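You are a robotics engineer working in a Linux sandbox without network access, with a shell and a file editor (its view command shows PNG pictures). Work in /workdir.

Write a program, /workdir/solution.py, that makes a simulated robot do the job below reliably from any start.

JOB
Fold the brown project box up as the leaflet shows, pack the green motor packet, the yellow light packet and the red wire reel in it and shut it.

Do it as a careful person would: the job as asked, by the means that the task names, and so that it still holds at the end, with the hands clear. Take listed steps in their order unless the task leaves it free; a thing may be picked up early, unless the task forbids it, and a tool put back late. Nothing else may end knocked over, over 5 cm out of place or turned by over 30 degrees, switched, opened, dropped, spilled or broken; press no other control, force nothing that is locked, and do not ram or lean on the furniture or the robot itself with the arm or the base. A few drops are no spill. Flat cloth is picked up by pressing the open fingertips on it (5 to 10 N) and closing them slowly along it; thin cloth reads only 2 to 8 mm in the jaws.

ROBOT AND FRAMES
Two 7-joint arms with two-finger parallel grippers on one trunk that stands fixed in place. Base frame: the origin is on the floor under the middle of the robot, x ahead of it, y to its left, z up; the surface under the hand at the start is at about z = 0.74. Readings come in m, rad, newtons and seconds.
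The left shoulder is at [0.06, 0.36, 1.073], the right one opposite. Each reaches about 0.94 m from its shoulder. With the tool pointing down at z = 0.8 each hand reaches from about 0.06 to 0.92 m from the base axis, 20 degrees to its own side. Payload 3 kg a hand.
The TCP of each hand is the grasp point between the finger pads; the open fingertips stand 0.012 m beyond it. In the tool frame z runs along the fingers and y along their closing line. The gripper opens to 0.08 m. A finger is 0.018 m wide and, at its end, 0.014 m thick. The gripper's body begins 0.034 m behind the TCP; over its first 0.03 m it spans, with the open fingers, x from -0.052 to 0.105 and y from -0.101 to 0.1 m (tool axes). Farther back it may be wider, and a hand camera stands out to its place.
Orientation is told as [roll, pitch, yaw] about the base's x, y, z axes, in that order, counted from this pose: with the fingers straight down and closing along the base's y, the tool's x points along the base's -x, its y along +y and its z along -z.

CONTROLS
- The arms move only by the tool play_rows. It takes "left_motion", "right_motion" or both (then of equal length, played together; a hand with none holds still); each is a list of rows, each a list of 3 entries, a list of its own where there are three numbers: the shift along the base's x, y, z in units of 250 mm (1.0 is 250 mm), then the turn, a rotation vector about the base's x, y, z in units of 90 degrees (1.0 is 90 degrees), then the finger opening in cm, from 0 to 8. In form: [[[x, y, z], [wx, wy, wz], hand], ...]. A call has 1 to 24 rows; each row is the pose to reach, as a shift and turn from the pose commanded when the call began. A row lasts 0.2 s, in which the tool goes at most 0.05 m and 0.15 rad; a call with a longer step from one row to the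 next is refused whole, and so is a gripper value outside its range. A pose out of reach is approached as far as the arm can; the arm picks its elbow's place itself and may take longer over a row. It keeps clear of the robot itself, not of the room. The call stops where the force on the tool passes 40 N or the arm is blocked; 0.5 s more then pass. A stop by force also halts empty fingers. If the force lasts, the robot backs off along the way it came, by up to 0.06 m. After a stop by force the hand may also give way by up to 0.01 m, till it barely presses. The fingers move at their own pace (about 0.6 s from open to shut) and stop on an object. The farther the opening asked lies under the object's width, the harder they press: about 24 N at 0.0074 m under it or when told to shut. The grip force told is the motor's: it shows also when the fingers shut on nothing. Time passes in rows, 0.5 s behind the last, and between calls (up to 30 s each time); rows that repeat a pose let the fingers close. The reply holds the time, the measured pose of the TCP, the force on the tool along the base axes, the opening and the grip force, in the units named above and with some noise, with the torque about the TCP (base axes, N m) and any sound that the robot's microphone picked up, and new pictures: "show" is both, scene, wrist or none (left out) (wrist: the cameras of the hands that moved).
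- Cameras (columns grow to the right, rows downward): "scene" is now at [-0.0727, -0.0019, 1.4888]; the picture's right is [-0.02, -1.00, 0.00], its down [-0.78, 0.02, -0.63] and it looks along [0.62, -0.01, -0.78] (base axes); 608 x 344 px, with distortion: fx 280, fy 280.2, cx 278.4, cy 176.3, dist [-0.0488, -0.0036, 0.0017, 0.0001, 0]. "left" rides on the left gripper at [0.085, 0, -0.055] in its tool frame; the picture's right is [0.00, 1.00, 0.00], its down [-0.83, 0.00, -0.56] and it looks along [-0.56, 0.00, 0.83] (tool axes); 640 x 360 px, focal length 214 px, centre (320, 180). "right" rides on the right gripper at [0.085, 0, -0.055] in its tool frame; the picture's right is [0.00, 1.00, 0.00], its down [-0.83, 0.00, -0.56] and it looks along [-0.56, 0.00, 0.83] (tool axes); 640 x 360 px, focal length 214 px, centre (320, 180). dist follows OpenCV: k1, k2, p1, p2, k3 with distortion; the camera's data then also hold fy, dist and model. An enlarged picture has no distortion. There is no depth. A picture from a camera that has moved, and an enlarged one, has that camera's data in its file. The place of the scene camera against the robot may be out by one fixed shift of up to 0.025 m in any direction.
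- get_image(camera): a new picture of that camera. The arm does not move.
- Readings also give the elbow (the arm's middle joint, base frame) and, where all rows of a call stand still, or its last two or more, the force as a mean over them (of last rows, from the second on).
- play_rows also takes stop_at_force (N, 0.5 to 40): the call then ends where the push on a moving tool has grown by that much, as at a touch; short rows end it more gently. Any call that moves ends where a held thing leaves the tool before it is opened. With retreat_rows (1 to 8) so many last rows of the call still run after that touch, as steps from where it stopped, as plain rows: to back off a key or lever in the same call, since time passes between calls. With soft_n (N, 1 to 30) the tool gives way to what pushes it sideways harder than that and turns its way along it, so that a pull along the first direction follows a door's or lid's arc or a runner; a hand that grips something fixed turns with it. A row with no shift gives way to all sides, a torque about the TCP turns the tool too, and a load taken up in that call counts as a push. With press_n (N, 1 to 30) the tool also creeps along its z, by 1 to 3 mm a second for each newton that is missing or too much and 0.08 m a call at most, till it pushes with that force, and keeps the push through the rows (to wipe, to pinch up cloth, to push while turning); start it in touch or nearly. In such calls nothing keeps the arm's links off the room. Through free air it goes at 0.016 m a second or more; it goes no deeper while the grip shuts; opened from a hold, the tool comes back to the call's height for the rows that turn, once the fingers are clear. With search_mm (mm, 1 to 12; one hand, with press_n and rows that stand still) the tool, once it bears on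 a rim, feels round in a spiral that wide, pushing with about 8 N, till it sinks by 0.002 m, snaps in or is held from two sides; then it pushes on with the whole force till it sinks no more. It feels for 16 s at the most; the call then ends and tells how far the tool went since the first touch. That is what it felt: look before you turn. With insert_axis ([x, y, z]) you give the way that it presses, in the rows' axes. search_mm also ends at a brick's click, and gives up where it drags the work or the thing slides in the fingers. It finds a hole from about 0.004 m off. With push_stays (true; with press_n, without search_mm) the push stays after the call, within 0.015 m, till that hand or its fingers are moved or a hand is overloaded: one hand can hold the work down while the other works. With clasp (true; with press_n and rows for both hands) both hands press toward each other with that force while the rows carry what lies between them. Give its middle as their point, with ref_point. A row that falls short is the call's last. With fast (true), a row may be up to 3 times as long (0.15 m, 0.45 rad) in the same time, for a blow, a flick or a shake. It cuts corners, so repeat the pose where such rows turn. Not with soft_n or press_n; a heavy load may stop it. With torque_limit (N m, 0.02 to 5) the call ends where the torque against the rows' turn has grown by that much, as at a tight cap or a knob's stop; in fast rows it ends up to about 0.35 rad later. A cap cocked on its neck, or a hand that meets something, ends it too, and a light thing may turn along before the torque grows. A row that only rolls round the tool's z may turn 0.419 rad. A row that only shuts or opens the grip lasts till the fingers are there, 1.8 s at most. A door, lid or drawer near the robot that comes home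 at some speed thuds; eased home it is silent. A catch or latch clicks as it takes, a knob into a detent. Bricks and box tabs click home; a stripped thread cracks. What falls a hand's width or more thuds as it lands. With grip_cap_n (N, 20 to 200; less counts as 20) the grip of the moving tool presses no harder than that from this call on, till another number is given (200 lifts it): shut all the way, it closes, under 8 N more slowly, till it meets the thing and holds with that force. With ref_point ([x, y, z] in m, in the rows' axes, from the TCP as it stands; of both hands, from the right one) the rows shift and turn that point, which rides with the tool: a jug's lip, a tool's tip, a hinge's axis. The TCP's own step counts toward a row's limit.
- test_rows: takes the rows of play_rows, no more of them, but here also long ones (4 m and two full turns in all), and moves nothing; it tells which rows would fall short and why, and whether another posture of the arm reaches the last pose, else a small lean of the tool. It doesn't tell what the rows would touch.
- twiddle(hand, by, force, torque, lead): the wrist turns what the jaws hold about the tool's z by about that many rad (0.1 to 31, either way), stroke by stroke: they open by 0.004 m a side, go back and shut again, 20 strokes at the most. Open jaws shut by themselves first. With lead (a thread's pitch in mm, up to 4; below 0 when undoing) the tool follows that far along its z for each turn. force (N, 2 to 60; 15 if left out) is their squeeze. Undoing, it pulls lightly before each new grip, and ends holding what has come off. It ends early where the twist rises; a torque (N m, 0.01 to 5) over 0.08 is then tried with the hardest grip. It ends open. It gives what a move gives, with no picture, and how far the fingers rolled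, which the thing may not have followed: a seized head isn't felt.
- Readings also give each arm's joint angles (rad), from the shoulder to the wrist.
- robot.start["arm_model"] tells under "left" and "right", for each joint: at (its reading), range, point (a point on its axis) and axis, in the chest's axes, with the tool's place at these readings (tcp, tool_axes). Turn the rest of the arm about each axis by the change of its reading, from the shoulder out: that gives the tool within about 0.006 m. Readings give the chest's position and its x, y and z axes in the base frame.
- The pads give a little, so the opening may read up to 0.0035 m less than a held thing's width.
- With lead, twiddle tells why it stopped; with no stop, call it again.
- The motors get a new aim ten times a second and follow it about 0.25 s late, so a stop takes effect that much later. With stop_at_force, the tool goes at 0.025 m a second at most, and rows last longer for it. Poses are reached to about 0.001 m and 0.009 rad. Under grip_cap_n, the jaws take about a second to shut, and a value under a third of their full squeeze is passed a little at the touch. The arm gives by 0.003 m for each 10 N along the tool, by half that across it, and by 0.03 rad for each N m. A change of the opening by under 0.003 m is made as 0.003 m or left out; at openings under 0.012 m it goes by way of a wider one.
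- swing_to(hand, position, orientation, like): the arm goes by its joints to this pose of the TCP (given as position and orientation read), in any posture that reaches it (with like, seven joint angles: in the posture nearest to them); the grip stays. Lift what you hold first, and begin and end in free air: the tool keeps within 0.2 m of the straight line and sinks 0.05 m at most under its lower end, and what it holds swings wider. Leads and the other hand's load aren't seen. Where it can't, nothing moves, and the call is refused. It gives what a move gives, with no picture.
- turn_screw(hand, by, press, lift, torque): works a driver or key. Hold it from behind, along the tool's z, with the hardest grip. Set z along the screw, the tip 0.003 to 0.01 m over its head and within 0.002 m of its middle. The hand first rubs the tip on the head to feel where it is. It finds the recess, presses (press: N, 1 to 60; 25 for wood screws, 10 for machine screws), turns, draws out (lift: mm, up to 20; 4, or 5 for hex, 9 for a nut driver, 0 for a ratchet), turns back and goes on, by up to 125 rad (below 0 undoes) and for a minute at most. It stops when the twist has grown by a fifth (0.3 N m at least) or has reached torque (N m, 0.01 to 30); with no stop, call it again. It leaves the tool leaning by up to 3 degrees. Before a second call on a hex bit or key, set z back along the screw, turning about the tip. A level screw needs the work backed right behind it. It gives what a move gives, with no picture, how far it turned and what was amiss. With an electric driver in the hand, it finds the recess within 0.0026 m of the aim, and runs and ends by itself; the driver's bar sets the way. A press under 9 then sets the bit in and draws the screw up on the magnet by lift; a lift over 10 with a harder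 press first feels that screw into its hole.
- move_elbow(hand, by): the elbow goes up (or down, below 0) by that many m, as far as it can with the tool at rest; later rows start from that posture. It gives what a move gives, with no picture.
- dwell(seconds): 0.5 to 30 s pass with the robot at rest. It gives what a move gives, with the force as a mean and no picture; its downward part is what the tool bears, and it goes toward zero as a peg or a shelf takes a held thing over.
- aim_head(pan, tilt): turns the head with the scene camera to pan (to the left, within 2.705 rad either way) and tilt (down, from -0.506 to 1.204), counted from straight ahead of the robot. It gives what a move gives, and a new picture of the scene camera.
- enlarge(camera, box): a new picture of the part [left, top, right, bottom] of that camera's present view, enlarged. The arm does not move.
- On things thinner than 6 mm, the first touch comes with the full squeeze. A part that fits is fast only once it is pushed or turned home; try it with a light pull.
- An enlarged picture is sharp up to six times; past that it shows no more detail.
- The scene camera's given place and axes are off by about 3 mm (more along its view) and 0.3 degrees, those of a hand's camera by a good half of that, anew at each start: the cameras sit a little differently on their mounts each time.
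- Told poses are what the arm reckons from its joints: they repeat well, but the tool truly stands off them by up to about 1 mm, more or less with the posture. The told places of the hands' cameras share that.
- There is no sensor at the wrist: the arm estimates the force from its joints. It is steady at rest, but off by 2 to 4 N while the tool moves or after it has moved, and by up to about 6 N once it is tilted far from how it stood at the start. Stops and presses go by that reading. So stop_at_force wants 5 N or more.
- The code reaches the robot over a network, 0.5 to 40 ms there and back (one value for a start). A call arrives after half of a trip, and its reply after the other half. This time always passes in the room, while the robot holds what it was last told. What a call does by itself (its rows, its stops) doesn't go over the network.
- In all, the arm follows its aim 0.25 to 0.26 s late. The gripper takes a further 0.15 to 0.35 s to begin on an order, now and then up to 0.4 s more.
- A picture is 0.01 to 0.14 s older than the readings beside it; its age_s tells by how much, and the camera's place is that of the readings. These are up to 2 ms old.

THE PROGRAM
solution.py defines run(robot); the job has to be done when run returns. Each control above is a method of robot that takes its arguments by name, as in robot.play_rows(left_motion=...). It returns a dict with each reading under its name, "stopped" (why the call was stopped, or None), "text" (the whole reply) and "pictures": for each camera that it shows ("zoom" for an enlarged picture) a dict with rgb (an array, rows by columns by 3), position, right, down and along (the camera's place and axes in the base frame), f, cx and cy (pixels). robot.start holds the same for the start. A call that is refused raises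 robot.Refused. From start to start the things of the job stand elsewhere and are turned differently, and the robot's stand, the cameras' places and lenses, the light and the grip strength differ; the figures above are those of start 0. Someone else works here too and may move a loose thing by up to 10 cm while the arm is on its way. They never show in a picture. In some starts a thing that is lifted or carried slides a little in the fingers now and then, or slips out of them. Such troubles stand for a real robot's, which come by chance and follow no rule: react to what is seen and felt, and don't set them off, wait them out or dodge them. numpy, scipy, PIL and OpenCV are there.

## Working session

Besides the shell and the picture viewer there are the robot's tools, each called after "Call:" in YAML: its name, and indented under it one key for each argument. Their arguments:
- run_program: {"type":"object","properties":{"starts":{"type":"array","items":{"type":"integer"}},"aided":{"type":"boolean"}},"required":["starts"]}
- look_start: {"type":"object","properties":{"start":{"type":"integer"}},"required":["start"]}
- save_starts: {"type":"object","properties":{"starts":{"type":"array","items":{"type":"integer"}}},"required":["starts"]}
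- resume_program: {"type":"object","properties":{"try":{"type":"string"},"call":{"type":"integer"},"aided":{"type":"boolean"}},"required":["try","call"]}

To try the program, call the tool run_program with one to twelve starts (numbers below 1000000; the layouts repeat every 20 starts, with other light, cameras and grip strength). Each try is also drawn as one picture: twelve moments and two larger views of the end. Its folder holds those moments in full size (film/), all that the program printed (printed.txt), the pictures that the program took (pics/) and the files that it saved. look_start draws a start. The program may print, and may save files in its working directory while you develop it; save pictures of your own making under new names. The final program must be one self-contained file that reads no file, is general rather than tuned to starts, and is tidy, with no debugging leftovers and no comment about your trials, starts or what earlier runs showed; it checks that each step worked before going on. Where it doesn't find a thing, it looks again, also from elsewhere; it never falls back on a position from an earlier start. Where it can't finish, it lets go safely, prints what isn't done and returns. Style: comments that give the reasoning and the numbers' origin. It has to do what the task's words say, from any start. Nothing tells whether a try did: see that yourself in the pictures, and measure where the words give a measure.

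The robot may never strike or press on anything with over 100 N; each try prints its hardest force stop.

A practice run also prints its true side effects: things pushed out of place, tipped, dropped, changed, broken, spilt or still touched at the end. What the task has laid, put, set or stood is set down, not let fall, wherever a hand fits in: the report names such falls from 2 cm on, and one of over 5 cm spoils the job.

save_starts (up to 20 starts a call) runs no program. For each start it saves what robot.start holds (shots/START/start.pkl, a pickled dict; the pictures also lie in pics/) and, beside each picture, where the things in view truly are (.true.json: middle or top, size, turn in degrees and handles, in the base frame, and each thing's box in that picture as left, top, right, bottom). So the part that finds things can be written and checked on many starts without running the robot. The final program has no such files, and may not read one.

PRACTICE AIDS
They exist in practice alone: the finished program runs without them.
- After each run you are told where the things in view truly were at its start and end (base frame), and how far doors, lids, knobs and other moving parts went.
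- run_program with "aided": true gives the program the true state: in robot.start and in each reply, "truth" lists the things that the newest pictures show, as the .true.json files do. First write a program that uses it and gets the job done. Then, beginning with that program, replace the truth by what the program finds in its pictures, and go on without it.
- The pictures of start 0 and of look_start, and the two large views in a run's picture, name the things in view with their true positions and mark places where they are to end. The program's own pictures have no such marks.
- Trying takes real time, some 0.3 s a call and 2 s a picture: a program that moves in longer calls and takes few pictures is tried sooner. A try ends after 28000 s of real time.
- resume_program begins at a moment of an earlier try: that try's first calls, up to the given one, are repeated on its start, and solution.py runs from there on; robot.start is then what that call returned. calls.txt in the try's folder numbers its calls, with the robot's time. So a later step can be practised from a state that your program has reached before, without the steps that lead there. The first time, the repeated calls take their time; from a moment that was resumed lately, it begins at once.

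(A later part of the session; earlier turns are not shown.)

```bash
cd /workdir && grep -H MOVED runs/*/log.txt | cut -c1-170; for s in 9 14 7; do W=170 dev/lg 062 $s "== pack the green" "== shut" | grep  "find" | cut -c1-170; done; cat dev/lg
```

```text
runs/060_start0/log.txt:#0 t0 MOVED deck spacer [0.586, 0.52, 0.766] [0.586, 0.57, 0.766]
runs/060_start0/log.txt:#1 t4 MOVED deck spacer [0.586, 0.57, 0.766] [0.586, 0.52, 0.766]
runs/060_start0/log.txt:#1 t4 MOVED brass thumb nut [0.526, 0.52, 0.754] [0.526, 0.57, 0.754]
runs/060_start0/log.txt:#1 t4 MOVED rover battery [0.466, 0.527, 0.755] [0.466, 0.595, 0.755]
runs/060_start0/log.txt:#1 t4 MOVED deck spacer [0.586, 0.52, 0.766] [0.586, 0.57, 0.766]
runs/060_start19/log.txt:#1 t4 MOVED deck spacer [0.486, 0.62, 0.766] [0.486, 0.67, 0.766]
runs/060_start19/log.txt:#1 t4 MOVED brass thumb nut [0.426, 0.62, 0.754] [0.426, 0.67, 0.754]
runs/060_start19/log.txt:#1 t4 MOVED rover battery [0.366, 0.627, 0.755] [0.366, 0.695, 0.755]
runs/061_start0/log.txt:#0 t0 MOVED deck spacer [0.586, 0.52, 0.766] [0.586, 0.57, 0.766]
runs/061_start0/log.txt:#1 t4 MOVED deck spacer [0.586, 0.57, 0.766] [0.586, 0.52, 0.766]
runs/061_start0/log.txt:#1 t4 MOVED brass thumb nut [0.526, 0.52, 0.754] [0.526, 0.57, 0.754]
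runs/061_start0/log.txt:#1 t4 MOVED rover battery [0.466, 0.527, 0.755] [0.466, 0.595, 0.755]
runs/061_start0/log.txt:#1 t4 MOVED deck spacer [0.586, 0.52, 0.766] [0.586, 0.57, 0.766]
runs/061_start0/log.txt:#2 t4 MOVED rover battery [0.466, 0.595, 0.755] [0.466, 0.527, 0.755]
runs/061_start0/log.txt:#2 t4 MOVED brass thumb nut [0.526, 0.57, 0.754] [0.526, 0.52, 0.754]
runs/061_start0/log.txt:#2 t4 MOVED deck spacer [0.586, 0.57, 0.766] [0.586, 0.52, 0.766]
runs/061_start0/log.txt:#2 t4 MOVED brass thumb nut [0.526, 0.52, 0.754] [0.526, 0.57, 0.754]
runs/061_start0/log.txt:#2 t4 MOVED rover battery [0.466, 0.527, 0.755] [0.466, 0.595, 0.755]
runs/061_start0/log.txt:#2 t4 MOVED deck spacer [0.586, 0.52, 0.766] [0.586, 0.57, 0.766]
runs/061_start0/log.txt:#3 t4 MOVED rover battery [0.466, 0.595, 0.755] [0.466, 0.527, 0.755]
runs/061_start0/log.txt:#3 t4 MOVED brass thumb nut [0.526, 0.57, 0.754] [0.526, 0.52, 0.754]
runs/061_start0/log.txt:#3 t4 MOVED deck spacer [0.586, 0.57, 0.766] [0.586, 0.52, 0.766]
runs/061_start0/log.txt:#3 t4 MOVED brass thumb nut [0.526, 0.52, 0.754] [0.526, 0.57, 0.754]
runs/061_start0/log.txt:#3 t4 MOVED rover battery [0.466, 0.527, 0.755] [0.466, 0.595, 0.755]
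runs/061_start0/log.txt:#3 t4 MOVED deck spacer [0.586, 0.52, 0.766] [0.586, 0.57, 0.766]
runs/061_start0/log.txt:#4 t4 MOVED rover battery [0.466, 0.595, 0.755] [0.466, 0.527, 0.755]
runs/061_start0/log.txt:#4 t4 MOVED brass thumb nut [0.526, 0.57, 0.754] [0.526, 0.52, 0.754]
runs/061_start0/log.txt:#4 t4 MOVED deck spacer [0.586, 0.57, 0.766] [0.586, 0.52, 0.766]
runs/061_start0/log.txt:#4 t4 MOVED brass thumb nut [0.526, 0.52, 0.754] [0.526, 0.57, 0.754]
runs/061_start0/log.txt:#4 t4 MOVED rover battery [0.466, 0.527, 0.755] [0.466, 0.595, 0.755]
runs/061_start0/log.txt:#4 t4 MOVED deck spacer [0.586, 0.52, 0.766] [0.586, 0.57, 0.766]
runs/061_start0/log.txt:#13 t17 MOVED rover battery [0.466, 0.595, 0.755] [0.466, 0.527, 0.755]
runs/061_start0/log.txt:#13 t17 MOVED brass thumb nut [0.526, 0.57, 0.754] [0.526, 0.52, 0.754]
runs/061_start0/log.txt:#13 t17 MOVED deck spacer [0.586, 0.57, 0.766] [0.586, 0.52, 0.766]
runs/061_start0/log.txt:#13 t17 MOVED brass thumb nut [0.526, 0.52, 0.754] [0.526, 0.57, 0.754]
runs/061_start0/log.txt:#13 t17 MOVED rover battery [0.466, 0.527, 0.755] [0.466, 0.595, 0.755]
runs/061_start0/log.txt:#13 t17 MOVED deck spacer [0.586, 0.52, 0.766] [0.586, 0.57, 0.766]
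runs/061_start0/log.txt:#14 t17 MOVED rover battery [0.466, 0.595, 0.755] [0.466, 0.527, 0.755]
runs/061_start0/log.txt:#14 t17 MOVED brass thumb nut [0.526, 0.57, 0.754] [0.526, 0.52, 0.754]
runs/061_start0/log.txt:#14 t17 MOVED deck spacer [0.586, 0.57, 0.766] [0.586, 0.52, 0.766]
runs/061_start0/log.txt:#14 t17 MOVED brass thumb nut [0.526, 0.52, 0.754] [0.526, 0.57, 0.754]
runs/061_start0/log.txt:#14 t17 MOVED rover battery [0.466, 0.527, 0.755] [0.466, 0.595, 0.755]
runs/061_start0/log.txt:#14 t17 MOVED deck spacer [0.586, 0.52, 0.766] [0.586, 0.57, 0.766]
runs/061_start0/log.txt:#15 t17 MOVED rover battery [0.466, 0.595, 0.755] [0.466, 0.527, 0.755]
runs/061_start0/log.txt:#15 t17 MOVED brass thumb nut [0.526, 0.57, 0.754] [0.526, 0.52, 0.754]
runs/061_start0/log.txt:#15 t17 MOVED deck spacer [0.586, 0.57, 0.766] [0.586, 0.52, 0.766]
runs/061_start0/log.txt:#15 t17 MOVED brass thumb nut [0.526, 0.52, 0.754] [0.526, 0.57, 0.754]
runs/061_start0/log.txt:#15 t17 MOVED rover battery [0.466, 0.527, 0.755] [0.466, 0.595, 0.755]
runs/061_start0/log.txt:#15 t17 MOVED deck spacer [0.586, 0.52, 0.766] [0.586, 0.57, 0.766]
runs/061_start0/log.txt:#16 t19 MOVED rover battery [0.466, 0.595, 0.755] [0.466, 0.527, 0.755]
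runs/061_start0/log.txt:#16 t19 MOVED brass thumb nut [0.526, 0.57, 0.754] [0.526, 0.52, 0.754]
runs/061_start0/log.txt:#16 t19 MOVED deck spacer [0.586, 0.57, 0.766] [0.586, 0.52, 0.766]
runs/061_start0/log.txt:#16 t19 MOVED brass thumb nut [0.526, 0.52, 0.754] [0.526, 0.57, 0.754]
runs/061_start0/log.txt:#16 t19 MOVED rover battery [0.466, 0.527, 0.755] [0.466, 0.595, 0.755]
runs/061_start0/log.txt:#16 t19 MOVED deck spacer [0.586, 0.52, 0.766] [0.586, 0.57, 0.766]
runs/061_start0/log.txt:#17 t19 MOVED rover battery [0.466, 0.595, 0.755] [0.466, 0.527, 0.755]
runs/061_start0/log.txt:#17 t19 MOVED brass thumb nut [0.526, 0.57, 0.754] [0.526, 0.52, 0.754]
runs/061_start0/log.txt:#17 t19 MOVED deck spacer [0.586, 0.57, 0.766] [0.586, 0.52, 0.766]
runs/061_start0/log.txt:#17 t19 MOVED brass thumb nut [0.526, 0.52, 0.754] [0.526, 0.57, 0.754]
runs/061_start0/log.txt:#17 t19 MOVED rover battery [0.466, 0.527, 0.755] [0.466, 0.595, 0.755]
runs/061_start0/log.txt:#17 t19 MOVED deck spacer [0.586, 0.52, 0.766] [0.586, 0.57, 0.766]
runs/061_start0/log.txt:#18 t21 MOVED rover battery [0.466, 0.595, 0.755] [0.466, 0.527, 0.755]
runs/061_start0/log.txt:#18 t21 MOVED brass thumb nut [0.526, 0.57, 0.754] [0.526, 0.52, 0.754]
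runs/061_start0/log.txt:#18 t21 MOVED deck spacer [0.586, 0.57, 0.766] [0.586, 0.52, 0.766]
runs/061_start0/log.txt:#18 t21 MOVED brass thumb nut [0.526, 0.52, 0.754] [0.526, 0.57, 0.754]
runs/061_start0/log.txt:#18 t21 MOVED rover battery [0.466, 0.527, 0.755] [0.466, 0.595, 0.755]
runs/061_start0/log.txt:#18 t21 MOVED deck spacer [0.586, 0.52, 0.766] [0.586, 0.57, 0.766]
runs/061_start0/log.txt:#19 t21 MOVED rover battery [0.466, 0.595, 0.755] [0.466, 0.527, 0.755]
runs/061_start0/log.txt:#19 t21 MOVED brass thumb nut [0.526, 0.57, 0.754] [0.526, 0.52, 0.754]
runs/061_start0/log.txt:#19 t21 MOVED deck spacer [0.586, 0.57, 0.766] [0.586, 0.52, 0.766]
runs/061_start0/log.txt:#19 t21 MOVED brass thumb nut [0.526, 0.52, 0.754] [0.526, 0.57, 0.754]
runs/061_start0/log.txt:#19 t21 MOVED rover battery [0.466, 0.527, 0.755] [0.466, 0.595, 0.755]
runs/061_start0/log.txt:#19 t21 MOVED deck spacer [0.586, 0.52, 0.766] [0.586, 0.57, 0.766]
runs/061_start0/log.txt:#20 t22 MOVED rover battery [0.466, 0.595, 0.755] [0.466, 0.527, 0.755]
runs/061_start0/log.txt:#20 t22 MOVED brass thumb nut [0.526, 0.57, 0.754] [0.526, 0.52, 0.754]
runs/061_start0/log.txt:#20 t22 MOVED deck spacer [0.586, 0.57, 0.766] [0.586, 0.52, 0.766]
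runs/061_start0/log.txt:#20 t22 MOVED brass thumb nut [0.526, 0.52, 0.754] [0.526, 0.57, 0.754]
runs/061_start0/log.txt:#20 t22 MOVED rover battery [0.466, 0.527, 0.755] [0.466, 0.595, 0.755]
runs/061_start0/log.txt:#20 t22 MOVED deck spacer [0.586, 0.52, 0.766] [0.586, 0.57, 0.766]
runs/061_start0/log.txt:#21 t22 MOVED rover battery [0.466, 0.595, 0.755] [0.466, 0.527, 0.755]
runs/061_start0/log.txt:#21 t22 MOVED brass thumb nut [0.526, 0.57, 0.754] [0.526, 0.52, 0.754]
runs/061_start0/log.txt:#21 t22 MOVED deck spacer [0.586, 0.57, 0.766] [0.586, 0.52, 0.766]
runs/061_start0/log.txt:#21 t22 MOVED brass thumb nut [0.526, 0.52, 0.754] [0.526, 0.57, 0.754]
runs/061_start0/log.txt:#21 t22 MOVED rover battery [0.466, 0.527, 0.755] [0.466, 0.595, 0.755]
runs/061_start0/log.txt:#21 t22 MOVED deck spacer [0.586, 0.52, 0.766] [0.586, 0.57, 0.766]
runs/061_start0/log.txt:#22 t22 MOVED rover battery [0.466, 0.595, 0.755] [0.466, 0.527, 0.755]
runs/061_start0/log.txt:#22 t22 MOVED brass thumb nut [0.526, 0.57, 0.754] [0.526, 0.52, 0.754]
runs/061_start0/log.txt:#22 t22 MOVED deck spacer [0.586, 0.57, 0.766] [0.586, 0.52, 0.766]
runs/061_start0/log.txt:#22 t22 MOVED brass thumb nut [0.526, 0.52, 0.754] [0.526, 0.57, 0.754]
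runs/061_start0/log.txt:#22 t22 MOVED rover battery [0.466, 0.527, 0.755] [0.466, 0.595, 0.755]
runs/061_start0/log.txt:#22 t22 MOVED deck spacer [0.586, 0.52, 0.766] [0.586, 0.57, 0.766]
runs/061_start0/log.txt:#23 t22 MOVED rover battery [0.466, 0.595, 0.755] [0.466, 0.527, 0.755]
runs/061_start0/log.txt:#23 t22 MOVED brass thumb nut [0.526, 0.57, 0.754] [0.526, 0.52, 0.754]
runs/061_start0/log.txt:#23 t22 MOVED deck spacer [0.586, 0.57, 0.766] [0.586, 0.52, 0.766]
runs/061_start0/log.txt:#23 t22 MOVED brass thumb nut [0.526, 0.52, 0.754] [0.526, 0.57, 0.754]
runs/061_start0/log.txt:#23 t22 MOVED rover battery [0.466, 0.527, 0.755] [0.466, 0.595, 0.755]
runs/061_start0/log.txt:#23 t22 MOVED deck spacer [0.586, 0.52, 0.766] [0.586, 0.57, 0.766]
runs/061_start0/log.txt:#24 t25 MOVED rover battery [0.466, 0.595, 0.755] [0.466, 0.527, 0.755]
runs/061_start0/log.txt:#24 t25 MOVED brass thumb nut [0.526, 0.57, 0.754] [0.526, 0.52, 0.754]
runs/061_start0/log.txt:#24 t25 MOVED deck spacer [0.586, 0.57, 0.766] [0.586, 0.52, 0.766]
runs/061_start0/log.txt:#24 t25 MOVED brass thumb nut [0.526, 0.52, 0.754] [0.526, 0.57, 0.754]
runs/061_start0/log.txt:#24 t25 MOVED rover battery [0.466, 0.527, 0.755] [0.466, 0.595, 0.755]
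runs/061_start0/log.txt:#31 t38 MOVED brass thumb nut [0.526, 0.57, 0.754] [0.526, 0.52, 0.754]
runs/061_start0/log.txt:#44 t55 MOVED rover battery [0.466, 0.595, 0.755] [0.466, 0.527, 0.755]
runs/061_start0/log.txt:#50 t62 MOVED brass thumb nut [0.526, 0.52, 0.754] [0.526, 0.57, 0.754]
runs/061_start0/log.txt:#51 t63 MOVED brass thumb nut [0.526, 0.57, 0.754] [0.526, 0.52, 0.754]
runs/061_start0/log.txt:#61 t78 MOVED brass thumb nut [0.526, 0.52, 0.754] [0.526, 0.57, 0.754]
runs/061_start0/log.txt:#61 t78 MOVED rover battery [0.466, 0.527, 0.755] [0.466, 0.595, 0.755]
runs/061_start0/log.txt:#62 t78 MOVED rover battery [0.466, 0.595, 0.755] [0.466, 0.527, 0.755]
runs/061_start0/log.txt:#62 t78 MOVED brass thumb nut [0.526, 0.57, 0.754] [0.526, 0.52, 0.754]
runs/061_start0/log.txt:#62 t78 MOVED brass thumb nut [0.526, 0.52, 0.754] [0.526, 0.57, 0.754]
runs/061_start0/log.txt:#62 t78 MOVED rover battery [0.466, 0.527, 0.755] [0.466, 0.595, 0.755]
runs/061_start0/log.txt:#63 t78 MOVED rover battery [0.466, 0.595, 0.755] [0.466, 0.527, 0.755]
runs/061_start0/log.txt:#63 t78 MOVED brass thumb nut [0.526, 0.57, 0.754] [0.526, 0.52, 0.754]
runs/061_start0/log.txt:#63 t78 MOVED brass thumb nut [0.526, 0.52, 0.754] [0.526, 0.57, 0.754]
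runs/061_start0/log.txt:#63 t78 MOVED rover battery [0.466, 0.527, 0.755] [0.466, 0.595, 0.755]
runs/061_start0/log.txt:#63 t78 MOVED deck spacer [0.586, 0.52, 0.766] [0.586, 0.57, 0.766]
runs/061_start0/log.txt:#64 t78 MOVED rover battery [0.466, 0.595, 0.755] [0.466, 0.527, 0.755]
runs/061_start0/log.txt:#64 t78 MOVED brass thumb nut [0.526, 0.57, 0.754] [0.526, 0.52, 0.754]
runs/061_start0/log.txt:#64 t78 MOVED deck spacer [0.586, 0.57, 0.766] [0.586, 0.52, 0.766]
runs/061_start0/log.txt:#64 t78 MOVED brass thumb nut [0.526, 0.52, 0.754] [0.526, 0.57, 0.754]
runs/061_start0/log.txt:#64 t78 MOVED rover battery [0.466, 0.527, 0.755] [0.466, 0.595, 0.755]
runs/061_start0/log.txt:#65 t78 MOVED rover battery [0.466, 0.595, 0.755] [0.466, 0.527, 0.755]
runs/061_start0/log.txt:#65 t78 MOVED brass thumb nut [0.526, 0.57, 0.754] [0.526, 0.52, 0.754]
runs/061_start0/log.txt:#65 t78 MOVED brass thumb nut [0.526, 0.52, 0.754] [0.526, 0.57, 0.754]
runs/061_start0/log.txt:#65 t78 MOVED rover battery [0.466, 0.527, 0.755] [0.466, 0.595, 0.755]
runs/061_start0/log.txt:#69 t88 MOVED brown project box [0.541, 0.001, 0.742] [0.512, -0.031, 0.742]
runs/061_start0/log.txt:#70 t91 MOVED brass thumb nut [0.526, 0.57, 0.754] [0.526, 0.52, 0.754]
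runs/061_start0/log.txt:#70 t91 MOVED rover battery [0.466, 0.595, 0.755] [0.466, 0.527, 0.755]
runs/061_start0/log.txt:#101 t175 MOVED brown project box [0.512, -0.031, 0.742] [0.531, -0.023, 0.742]
runs/061_start0/log.txt:#271 t550 MOVED red wire reel [0.58, -0.26, 0.75] [0.606, -0.211, 0.75]
runs/061_start0/log.txt:#280 t565 MOVED brass thumb nut [0.526, 0.52, 0.754] [0.526, 0.57, 0.754]
runs/061_start0/log.txt:#280 t565 MOVED rover battery [0.466, 0.527, 0.755] [0.466, 0.595, 0.755]
runs/061_start0/log.txt:#281 t565 MOVED rover battery [0.466, 0.595, 0.755] [0.466, 0.527, 0.755]
runs/061_start0/log.txt:#281 t565 MOVED brass thumb nut [0.526, 0.57, 0.754] [0.526, 0.52, 0.754]
runs/061_start0/log.txt:#281 t565 MOVED brass thumb nut [0.526, 0.52, 0.754] [0.526, 0.57, 0.754]
runs/061_start0/log.txt:#281 t565 MOVED rover battery [0.466, 0.527, 0.755] [0.466, 0.595, 0.755]
runs/061_start0/log.txt:#282 t565 MOVED rover battery [0.466, 0.595, 0.755] [0.466, 0.527, 0.755]
runs/061_start0/log.txt:#282 t565 MOVED brass thumb nut [0.526, 0.57, 0.754] [0.526, 0.52, 0.754]
runs/061_start0/log.txt:#282 t565 MOVED brass thumb nut [0.526, 0.52, 0.754] [0.526, 0.57, 0.754]
runs/061_start0/log.txt:#282 t565 MOVED rover battery [0.466, 0.527, 0.755] [0.466, 0.595, 0.755]
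runs/061_start0/log.txt:#283 t565 MOVED rover battery [0.466, 0.595, 0.755] [0.466, 0.527, 0.755]
runs/061_start0/log.txt:#283 t565 MOVED brass thumb nut [0.526, 0.57, 0.754] [0.526, 0.52, 0.754]
runs/061_start0/log.txt:#283 t565 MOVED brass thumb nut [0.526, 0.52, 0.754] [0.526, 0.57, 0.754]
runs/061_start0/log.txt:#283 t565 MOVED rover battery [0.466, 0.527, 0.755] [0.466, 0.595, 0.755]
runs/061_start0/log.txt:#284 t565 MOVED rover battery [0.466, 0.595, 0.755] [0.466, 0.527, 0.755]
runs/061_start0/log.txt:#284 t565 MOVED brass thumb nut [0.526, 0.57, 0.754] [0.526, 0.52, 0.754]
runs/061_start0/log.txt:#284 t565 MOVED brass thumb nut [0.526, 0.52, 0.754] [0.526, 0.57, 0.754]
runs/061_start0/log.txt:#284 t565 MOVED rover battery [0.466, 0.527, 0.755] [0.466, 0.595, 0.755]
runs/061_start0/log.txt:#285 t565 MOVED rover battery [0.466, 0.595, 0.755] [0.466, 0.527, 0.755]
runs/061_start0/log.txt:#285 t565 MOVED brass thumb nut [0.526, 0.57, 0.754] [0.526, 0.52, 0.754]
runs/061_start0/log.txt:#285 t565 MOVED brass thumb nut [0.526, 0.52, 0.754] [0.526, 0.57, 0.754]
runs/061_start0/log.txt:#285 t565 MOVED rover battery [0.466, 0.527, 0.755] [0.466, 0.595, 0.755]
runs/061_start0/log.txt:#286 t567 MOVED brass thumb nut [0.526, 0.57, 0.754] [0.526, 0.52, 0.754]
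runs/061_start0/log.txt:#286 t567 MOVED rover battery [0.466, 0.595, 0.755] [0.466, 0.527, 0.755]
runs/061_start0/log.txt:#286 t567 MOVED brass thumb nut [0.526, 0.52, 0.754] [0.526, 0.57, 0.754]
runs/061_start0/log.txt:#287 t570 MOVED brass thumb nut [0.526, 0.57, 0.754] [0.526, 0.52, 0.754]
runs/061_start0/log.txt:#325 t653 MOVED brass thumb nut [0.526, 0.52, 0.754] [0.526, 0.57, 0.754]
< truncated lines 159-320 >
...og.txt:#55 t65 MOVED rover battery [0.366, 0.627, 0.755] [0.366, 0.695, 0.755]
runs/061_start19/log.txt:#56 t67 MOVED deck spacer [0.486, 0.67, 0.766] [0.486, 0.62, 0.766]
runs/061_start19/log.txt:#56 t67 MOVED brass thumb nut [0.426, 0.67, 0.754] [0.426, 0.62, 0.754]
runs/061_start19/log.txt:#56 t67 MOVED rover battery [0.366, 0.695, 0.755] [0.366, 0.627, 0.755]
runs/061_start19/log.txt:#56 t67 MOVED deck spacer [0.486, 0.62, 0.766] [0.486, 0.67, 0.766]
runs/061_start19/log.txt:#56 t67 MOVED brass thumb nut [0.426, 0.62, 0.754] [0.426, 0.67, 0.754]
runs/061_start19/log.txt:#56 t67 MOVED rover battery [0.366, 0.627, 0.755] [0.366, 0.695, 0.755]
runs/061_start19/log.txt:#57 t67 MOVED deck spacer [0.486, 0.67, 0.766] [0.486, 0.62, 0.766]
runs/061_start19/log.txt:#57 t67 MOVED brass thumb nut [0.426, 0.67, 0.754] [0.426, 0.62, 0.754]
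runs/061_start19/log.txt:#57 t67 MOVED rover battery [0.366, 0.695, 0.755] [0.366, 0.627, 0.755]
runs/061_start19/log.txt:#57 t67 MOVED deck spacer [0.486, 0.62, 0.766] [0.486, 0.67, 0.766]
runs/061_start19/log.txt:#57 t67 MOVED brass thumb nut [0.426, 0.62, 0.754] [0.426, 0.67, 0.754]
runs/061_start19/log.txt:#57 t67 MOVED rover battery [0.366, 0.627, 0.755] [0.366, 0.695, 0.755]
runs/061_start19/log.txt:#58 t67 MOVED deck spacer [0.486, 0.67, 0.766] [0.486, 0.62, 0.766]
runs/061_start19/log.txt:#58 t67 MOVED brass thumb nut [0.426, 0.67, 0.754] [0.426, 0.62, 0.754]
runs/061_start19/log.txt:#58 t67 MOVED rover battery [0.366, 0.695, 0.755] [0.366, 0.627, 0.755]
runs/061_start19/log.txt:#58 t67 MOVED deck spacer [0.486, 0.62, 0.766] [0.486, 0.67, 0.766]
runs/061_start19/log.txt:#58 t67 MOVED brass thumb nut [0.426, 0.62, 0.754] [0.426, 0.67, 0.754]
runs/061_start19/log.txt:#58 t67 MOVED rover battery [0.366, 0.627, 0.755] [0.366, 0.695, 0.755]
runs/061_start19/log.txt:#59 t67 MOVED deck spacer [0.486, 0.67, 0.766] [0.486, 0.62, 0.766]
runs/061_start19/log.txt:#59 t67 MOVED brass thumb nut [0.426, 0.67, 0.754] [0.426, 0.62, 0.754]
runs/061_start19/log.txt:#59 t67 MOVED rover battery [0.366, 0.695, 0.755] [0.366, 0.627, 0.755]
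runs/061_start19/log.txt:#59 t67 MOVED deck spacer [0.486, 0.62, 0.766] [0.486, 0.67, 0.766]
runs/061_start19/log.txt:#59 t67 MOVED brass thumb nut [0.426, 0.62, 0.754] [0.426, 0.67, 0.754]
runs/061_start19/log.txt:#59 t67 MOVED rover battery [0.366, 0.627, 0.755] [0.366, 0.695, 0.755]
runs/061_start19/log.txt:#60 t69 MOVED deck spacer [0.486, 0.67, 0.766] [0.486, 0.62, 0.766]
runs/061_start19/log.txt:#60 t69 MOVED brass thumb nut [0.426, 0.67, 0.754] [0.426, 0.62, 0.754]
runs/061_start19/log.txt:#60 t69 MOVED rover battery [0.366, 0.695, 0.755] [0.366, 0.627, 0.755]
runs/061_start19/log.txt:#60 t69 MOVED deck spacer [0.486, 0.62, 0.766] [0.486, 0.67, 0.766]
runs/061_start19/log.txt:#60 t69 MOVED brass thumb nut [0.426, 0.62, 0.754] [0.426, 0.67, 0.754]
runs/061_start19/log.txt:#60 t69 MOVED rover battery [0.366, 0.627, 0.755] [0.366, 0.695, 0.755]
runs/061_start19/log.txt:#61 t70 MOVED deck spacer [0.486, 0.67, 0.766] [0.486, 0.62, 0.766]
runs/061_start19/log.txt:#61 t70 MOVED brass thumb nut [0.426, 0.67, 0.754] [0.426, 0.62, 0.754]
runs/061_start19/log.txt:#61 t70 MOVED rover battery [0.366, 0.695, 0.755] [0.366, 0.627, 0.755]
runs/061_start19/log.txt:#61 t70 MOVED deck spacer [0.486, 0.62, 0.766] [0.486, 0.67, 0.766]
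runs/061_start19/log.txt:#61 t70 MOVED brass thumb nut [0.426, 0.62, 0.754] [0.426, 0.67, 0.754]
runs/061_start19/log.txt:#61 t70 MOVED rover battery [0.366, 0.627, 0.755] [0.366, 0.695, 0.755]
runs/061_start19/log.txt:#62 t72 MOVED deck spacer [0.486, 0.67, 0.766] [0.486, 0.62, 0.766]
runs/061_start19/log.txt:#62 t72 MOVED brass thumb nut [0.426, 0.67, 0.754] [0.426, 0.62, 0.754]
runs/061_start19/log.txt:#62 t72 MOVED rover battery [0.366, 0.695, 0.755] [0.366, 0.627, 0.755]
runs/061_start19/log.txt:#62 t72 MOVED deck spacer [0.486, 0.62, 0.766] [0.486, 0.67, 0.766]
runs/061_start19/log.txt:#62 t72 MOVED brass thumb nut [0.426, 0.62, 0.754] [0.426, 0.67, 0.754]
runs/061_start19/log.txt:#62 t72 MOVED rover battery [0.366, 0.627, 0.755] [0.366, 0.695, 0.755]
runs/061_start19/log.txt:#63 t72 MOVED deck spacer [0.486, 0.67, 0.766] [0.486, 0.62, 0.766]
runs/061_start19/log.txt:#63 t72 MOVED brass thumb nut [0.426, 0.67, 0.754] [0.426, 0.62, 0.754]
runs/061_start19/log.txt:#63 t72 MOVED rover battery [0.366, 0.695, 0.755] [0.366, 0.627, 0.755]
runs/061_start19/log.txt:#63 t72 MOVED deck spacer [0.486, 0.62, 0.766] [0.486, 0.67, 0.766]
runs/061_start19/log.txt:#63 t72 MOVED brass thumb nut [0.426, 0.62, 0.754] [0.426, 0.67, 0.754]
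runs/061_start19/log.txt:#63 t72 MOVED rover battery [0.366, 0.627, 0.755] [0.366, 0.695, 0.755]
runs/061_start19/log.txt:#64 t72 MOVED deck spacer [0.486, 0.67, 0.766] [0.486, 0.62, 0.766]
runs/061_start19/log.txt:#64 t72 MOVED brass thumb nut [0.426, 0.67, 0.754] [0.426, 0.62, 0.754]
runs/061_start19/log.txt:#64 t72 MOVED rover battery [0.366, 0.695, 0.755] [0.366, 0.627, 0.755]
runs/061_start19/log.txt:#64 t72 MOVED deck spacer [0.486, 0.62, 0.766] [0.486, 0.67, 0.766]
runs/061_start19/log.txt:#64 t72 MOVED brass thumb nut [0.426, 0.62, 0.754] [0.426, 0.67, 0.754]
runs/061_start19/log.txt:#64 t72 MOVED rover battery [0.366, 0.627, 0.755] [0.366, 0.695, 0.755]
runs/061_start19/log.txt:#65 t72 MOVED deck spacer [0.486, 0.67, 0.766] [0.486, 0.62, 0.766]
runs/061_start19/log.txt:#65 t72 MOVED brass thumb nut [0.426, 0.67, 0.754] [0.426, 0.62, 0.754]
runs/061_start19/log.txt:#65 t72 MOVED rover battery [0.366, 0.695, 0.755] [0.366, 0.627, 0.755]
runs/061_start19/log.txt:#65 t72 MOVED deck spacer [0.486, 0.62, 0.766] [0.486, 0.67, 0.766]
runs/061_start19/log.txt:#65 t72 MOVED brass thumb nut [0.426, 0.62, 0.754] [0.426, 0.67, 0.754]
runs/061_start19/log.txt:#65 t72 MOVED rover battery [0.366, 0.627, 0.755] [0.366, 0.695, 0.755]
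runs/061_start19/log.txt:#66 t74 MOVED deck spacer [0.486, 0.67, 0.766] [0.486, 0.62, 0.766]
runs/061_start19/log.txt:#66 t74 MOVED brass thumb nut [0.426, 0.67, 0.754] [0.426, 0.62, 0.754]
runs/061_start19/log.txt:#66 t74 MOVED rover battery [0.366, 0.695, 0.755] [0.366, 0.627, 0.755]
runs/061_start19/log.txt:#66 t74 MOVED deck spacer [0.486, 0.62, 0.766] [0.486, 0.67, 0.766]
runs/061_start19/log.txt:#66 t74 MOVED brass thumb nut [0.426, 0.62, 0.754] [0.426, 0.67, 0.754]
runs/061_start19/log.txt:#66 t74 MOVED rover battery [0.366, 0.627, 0.755] [0.366, 0.695, 0.755]
runs/061_start19/log.txt:#67 t75 MOVED deck spacer [0.486, 0.67, 0.766] [0.486, 0.62, 0.766]
runs/061_start19/log.txt:#67 t75 MOVED brass thumb nut [0.426, 0.67, 0.754] [0.426, 0.62, 0.754]
runs/061_start19/log.txt:#67 t75 MOVED rover battery [0.366, 0.695, 0.755] [0.366, 0.627, 0.755]
runs/061_start19/log.txt:#67 t75 MOVED deck spacer [0.486, 0.62, 0.766] [0.486, 0.67, 0.766]
runs/061_start19/log.txt:#67 t75 MOVED brass thumb nut [0.426, 0.62, 0.754] [0.426, 0.67, 0.754]
runs/061_start19/log.txt:#67 t75 MOVED rover battery [0.366, 0.627, 0.755] [0.366, 0.695, 0.755]
runs/061_start19/log.txt:#68 t77 MOVED deck spacer [0.486, 0.67, 0.766] [0.486, 0.62, 0.766]
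runs/061_start19/log.txt:#68 t77 MOVED brass thumb nut [0.426, 0.67, 0.754] [0.426, 0.62, 0.754]
runs/061_start19/log.txt:#68 t77 MOVED rover battery [0.366, 0.695, 0.755] [0.366, 0.627, 0.755]
runs/061_start19/log.txt:#68 t77 MOVED deck spacer [0.486, 0.62, 0.766] [0.486, 0.67, 0.766]
runs/061_start19/log.txt:#68 t77 MOVED brass thumb nut [0.426, 0.62, 0.754] [0.426, 0.67, 0.754]
runs/061_start19/log.txt:#68 t77 MOVED rover battery [0.366, 0.627, 0.755] [0.366, 0.695, 0.755]
runs/061_start19/log.txt:#69 t77 MOVED deck spacer [0.486, 0.67, 0.766] [0.486, 0.62, 0.766]
runs/061_start19/log.txt:#69 t77 MOVED brass thumb nut [0.426, 0.67, 0.754] [0.426, 0.62, 0.754]
runs/061_start19/log.txt:#69 t77 MOVED rover battery [0.366, 0.695, 0.755] [0.366, 0.627, 0.755]
runs/061_start19/log.txt:#69 t77 MOVED deck spacer [0.486, 0.62, 0.766] [0.486, 0.67, 0.766]
runs/061_start19/log.txt:#69 t77 MOVED brass thumb nut [0.426, 0.62, 0.754] [0.426, 0.67, 0.754]
runs/061_start19/log.txt:#69 t77 MOVED rover battery [0.366, 0.627, 0.755] [0.366, 0.695, 0.755]
runs/061_start19/log.txt:#70 t77 MOVED deck spacer [0.486, 0.67, 0.766] [0.486, 0.62, 0.766]
runs/061_start19/log.txt:#70 t77 MOVED brass thumb nut [0.426, 0.67, 0.754] [0.426, 0.62, 0.754]
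runs/061_start19/log.txt:#70 t77 MOVED rover battery [0.366, 0.695, 0.755] [0.366, 0.627, 0.755]
runs/061_start19/log.txt:#70 t77 MOVED deck spacer [0.486, 0.62, 0.766] [0.486, 0.67, 0.766]
runs/061_start19/log.txt:#70 t77 MOVED brass thumb nut [0.426, 0.62, 0.754] [0.426, 0.67, 0.754]
runs/061_start19/log.txt:#70 t77 MOVED rover battery [0.366, 0.627, 0.755] [0.366, 0.695, 0.755]
runs/061_start19/log.txt:#71 t77 MOVED deck spacer [0.486, 0.67, 0.766] [0.486, 0.62, 0.766]
runs/061_start19/log.txt:#71 t77 MOVED brass thumb nut [0.426, 0.67, 0.754] [0.426, 0.62, 0.754]
runs/061_start19/log.txt:#71 t77 MOVED rover battery [0.366, 0.695, 0.755] [0.366, 0.627, 0.755]
runs/061_start19/log.txt:#71 t77 MOVED deck spacer [0.486, 0.62, 0.766] [0.486, 0.67, 0.766]
runs/061_start19/log.txt:#71 t77 MOVED brass thumb nut [0.426, 0.62, 0.754] [0.426, 0.67, 0.754]
runs/061_start19/log.txt:#71 t77 MOVED rover battery [0.366, 0.627, 0.755] [0.366, 0.695, 0.755]
runs/061_start19/log.txt:#72 t79 MOVED deck spacer [0.486, 0.67, 0.766] [0.486, 0.62, 0.766]
runs/061_start19/log.txt:#72 t79 MOVED brass thumb nut [0.426, 0.67, 0.754] [0.426, 0.62, 0.754]
runs/061_start19/log.txt:#72 t79 MOVED rover battery [0.366, 0.695, 0.755] [0.366, 0.627, 0.755]
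runs/061_start19/log.txt:#72 t79 MOVED deck spacer [0.486, 0.62, 0.766] [0.486, 0.67, 0.766]
runs/061_start19/log.txt:#72 t79 MOVED brass thumb nut [0.426, 0.62, 0.754] [0.426, 0.67, 0.754]
runs/061_start19/log.txt:#72 t79 MOVED rover battery [0.366, 0.627, 0.755] [0.366, 0.695, 0.755]
runs/061_start19/log.txt:#73 t80 MOVED deck spacer [0.486, 0.67, 0.766] [0.486, 0.62, 0.766]
runs/061_start19/log.txt:#73 t80 MOVED brass thumb nut [0.426, 0.67, 0.754] [0.426, 0.62, 0.754]
runs/061_start19/log.txt:#73 t80 MOVED rover battery [0.366, 0.695, 0.755] [0.366, 0.627, 0.755]
runs/061_start19/log.txt:#73 t80 MOVED deck spacer [0.486, 0.62, 0.766] [0.486, 0.67, 0.766]
runs/061_start19/log.txt:#73 t80 MOVED brass thumb nut [0.426, 0.62, 0.754] [0.426, 0.67, 0.754]
runs/061_start19/log.txt:#73 t80 MOVED rover battery [0.366, 0.627, 0.755] [0.366, 0.695, 0.755]
runs/061_start19/log.txt:#74 t82 MOVED deck spacer [0.486, 0.67, 0.766] [0.486, 0.62, 0.766]
runs/061_start19/log.txt:#74 t82 MOVED brass thumb nut [0.426, 0.67, 0.754] [0.426, 0.62, 0.754]
runs/061_start19/log.txt:#74 t82 MOVED rover battery [0.366, 0.695, 0.755] [0.366, 0.627, 0.755]
runs/061_start19/log.txt:#74 t82 MOVED deck spacer [0.486, 0.62, 0.766] [0.486, 0.67, 0.766]
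runs/061_start19/log.txt:#74 t82 MOVED brass thumb nut [0.426, 0.62, 0.754] [0.426, 0.67, 0.754]
runs/061_start19/log.txt:#74 t82 MOVED rover battery [0.366, 0.627, 0.755] [0.366, 0.695, 0.755]
runs/061_start19/log.txt:#75 t82 MOVED deck spacer [0.486, 0.67, 0.766] [0.486, 0.62, 0.766]
runs/061_start19/log.txt:#75 t82 MOVED brass thumb nut [0.426, 0.67, 0.754] [0.426, 0.62, 0.754]
runs/061_start19/log.txt:#75 t82 MOVED rover battery [0.366, 0.695, 0.755] [0.366, 0.627, 0.755]
runs/061_start19/log.txt:#75 t82 MOVED deck spacer [0.486, 0.62, 0.766] [0.486, 0.67, 0.766]
runs/061_start19/log.txt:#75 t82 MOVED brass thumb nut [0.426, 0.62, 0.754] [0.426, 0.67, 0.754]
runs/061_start19/log.txt:#75 t82 MOVED rover battery [0.366, 0.627, 0.755] [0.366, 0.695, 0.755]
runs/062_start14/log.txt:#69 t86 MOVED brown project box [0.588, -0.113, 0.742] [0.532, -0.031, 0.742]
runs/062_start18/log.txt:#69 t90 MOVED brown project box [0.492, -0.184, 0.742] [0.484, -0.079, 0.742]
runs/062_start19/log.txt:#57 t73 MOVED brown project box [0.478, 0.084, 0.742] [0.436, 0.047, 0.742]
runs/062_start19/log.txt:#114 t214 MOVED brown project box [0.439, 0.051, 0.741] [0.438, 0.098, 0.742]
runs/062_start5/log.txt:#57 t67 MOVED brown project box [0.471, -0.004, 0.742] [0.456, -0.032, 0.742]
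runs/062_start7/log.txt:#38 t40 MOVED green motor packet [0.549, 0.368, 0.75] [0.571, 0.318, 0.75]
runs/062_start7/log.txt:#57 t69 MOVED brown project box [0.421, 0.014, 0.742] [0.48, -0.032, 0.742]
runs/062_start9/log.txt:#80 t91 MOVED brown project box [0.623, -0.005, 0.742] [0.536, -0.031, 0.741]
runs/065_start18/log.txt:#69 t90 MOVED brown project box [0.492, -0.184, 0.742] [0.499, -0.091, 0.742]
runs/065_start19/log.txt:#57 t72 MOVED brown project box [0.478, 0.084, 0.742] [0.483, 0.016, 0.741]
runs/065_start19/log.txt:#68 t93 MOVED brown project box [0.484, 0.016, 0.742] [0.437, -0.139, 0.742]
runs/070_start19/log.txt:#279 t580 MOVED green motor packet [0.431, 0.346, 0.75] [0.387, 0.427, 0.75]
runs/070_start19/log.txt:#297 t606 MOVED green motor packet [0.485, -0.15, 0.916] [0.487, -0.151, 0.753]
#243 t469 find green f1241 580,337 y7 h20 e[ 0.6 -0.8] 0 z10 t0
#246 t475 find green f214 580,338 y7 h20 e[ 1. -0.] -0 z10 t0
#257 t493 find green f214 598,-32 y94 h20 e[-1.2 -0.4] 0 z13 t0
#260 t497 find yellow f1352 727,254 y130 h18 e[-0.6 -0.3] -3 z9 t0
#263 t501 find yellow f214 728,253 y132 h18 e[ 0.4 -0.9] -1 z9 t0
#274 t516 find yellow f214 524,-40 y96 h18 e[ 1.4 -1. ] 1 z12 t0
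#277 t519 find red f1024 433,-238 y20 h20 e[-0.3  0.7] 23 z10 t0
#280 t522 find red f214 431,-239 y0 h20 e[-1.5  0.1] 3 z10 t0
#291 t537 find red f214 556,4 y11 h20 e[-0.3 -1.7] 9 z13 t0
#215 t439 find green f1222 667,247 y131 h20 e[-0.4 -2.1] -3 z10 t0
#218 t443 find green f214 668,247 y133 h20 e[ 0.7 -1.9] -1 z10 t0
#229 t459 find green f214 582,-50 y86 h20 e[ 0.  -3.2] 0 z13 t0
#232 t462 find yellow f1334 774,140 y141 h18 e[-0.6 -1.2] 6 z9 t0
#235 t467 find yellow f214 776,140 y135 h18 e[ 0.7 -1.2] 0 z9 t0
#246 t482 find yellow f214 508,-44 y86 h18 e[ 0.6 -4.1] 1 z12 t0
#249 t486 find red f1219 None None z10 t0
#251 t488 find red f891 548,-352 y19 h20 e[-0.2 -0. ] -5 z10 t0
#254 t493 find red f214 548,-354 y-1 h20 e[ 0.3 -1.8] -25 z10 t0
#265 t507 find red f214 548,1 y-1 h20 e[ 0.2 -0. ] -20 z13 t0
#229 t464 find green f1189 571,319 y12 h20 e[0.4 1.4] 2 z10 t0
#232 t470 find green f214 571,319 y10 h20 e[0.1 1. ] -0 z10 t0
#243 t486 find green f214 523,-47 y90 h20 e[-0.6  1.1] 0 z13 t0
#246 t490 find yellow f1119 479,310 y135 h18 e[1.  0.7] -1 z9 t0
#249 t495 find yellow f214 478,309 y135 h18 e[ 0.4 -0.1] -1 z9 t0
#260 t510 find yellow f214 442,-45 y75 h18 e[-5.5  1.7] -16 z12 t0
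#263 t514 find red f1066 418,-267 y21 h20 e[-1.2  2.2] -40 z10 t0
#266 t517 find red f214 418,-267 y0 h20 e[-0.7  2.2] -61 z10 t0
#277 t532 find red f214 487,-4 y0 h20 e[1.6 1.4] -62 z13 t0
#!/bin/bash
# lg RUN START FROM TO
f=$(ls -d /workdir/runs/$1*_start$2)/log.txt
sed -n "/$3/,/${4:-NEVER}/p" $f | grep -v 'stops so far' | sed 's/stopped in //; s/the force on the tool //; s/(the readings are.*now //; s/; the commanded pose[^l]*l[i ]* l /  l /; s/PRINT While trying to /! /' | cut -c1-${W:-190}
```

```bash
cd /workdir; ls; ls src dev; wc -l src/*; cat dev/build
```

```text
dev
pics
runs
shots
solution.py
src
start0
dev:
build
core.py
dry.py
dry2.py
dry3.py
e1.py
e2.py
e3.py
e4.py
e5.py
e6.py
e7.py
e8.py
ed.py
hook.py
lg
lib0.py
lib1.py
lk.py
mk
mont.py
q1.py
q2.py
q3.py
q4.py
q5.py
q6.py
q7.py
q8.py
q9.py
rect.py
shut59.py
src_table_order
steps.py
t1.py
t2.py
t3.py
v0.py
v1.py
v2.py
v3.py
v4.py
x1.py
x2.py

src:
a_base.py
b_view.py
c_model.py
d_find.py
e_arms.py
f_bench.py
g_fold.py
h_job.py
   95 src/a_base.py
   50 src/b_view.py
  141 src/c_model.py
  198 src/d_find.py
  137 src/e_arms.py
  168 src/f_bench.py
  332 src/g_fold.py
  200 src/h_job.py
 1321 total
#!/usr/bin/env python3
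# build [final] [until=WORDS] [from=RUNDIR:WORDS] [v] [extra=FILE]
import sys, glob, re
o=dict((a.split('=',1)+[1])[:2] for a in sys.argv[1:])
s=''.join(open(f).read() for f in sorted(glob.glob('/workdir/src/?_*.py')))
if 'final' not in o:
    states=[]
    for spec in o.get('from','').split(',') if 'from' in o else []:
        run,frm=spec.split(':'); f=sorted(glob.glob('/workdir/runs/%s/state_*%s*.b64'%(run,frm.replace(' ','_'))))[0]; states.append((open(f).read(),frm)); print(f)
    s+='\n\nSTATES=%r\nUNTIL=%r\nVERBOSE=%r\n'%(states,o.get('until'),int(o.get('v',0)))+open('/workdir/dev/hook.py').read()
    if 'extra' in o: s+=open('/workdir/dev/'+o['extra']).read()
compile(s,'solution.py','exec'); open('/workdir/solution.py','w').write(s); print(len(s.split('\n')),'lines')
```

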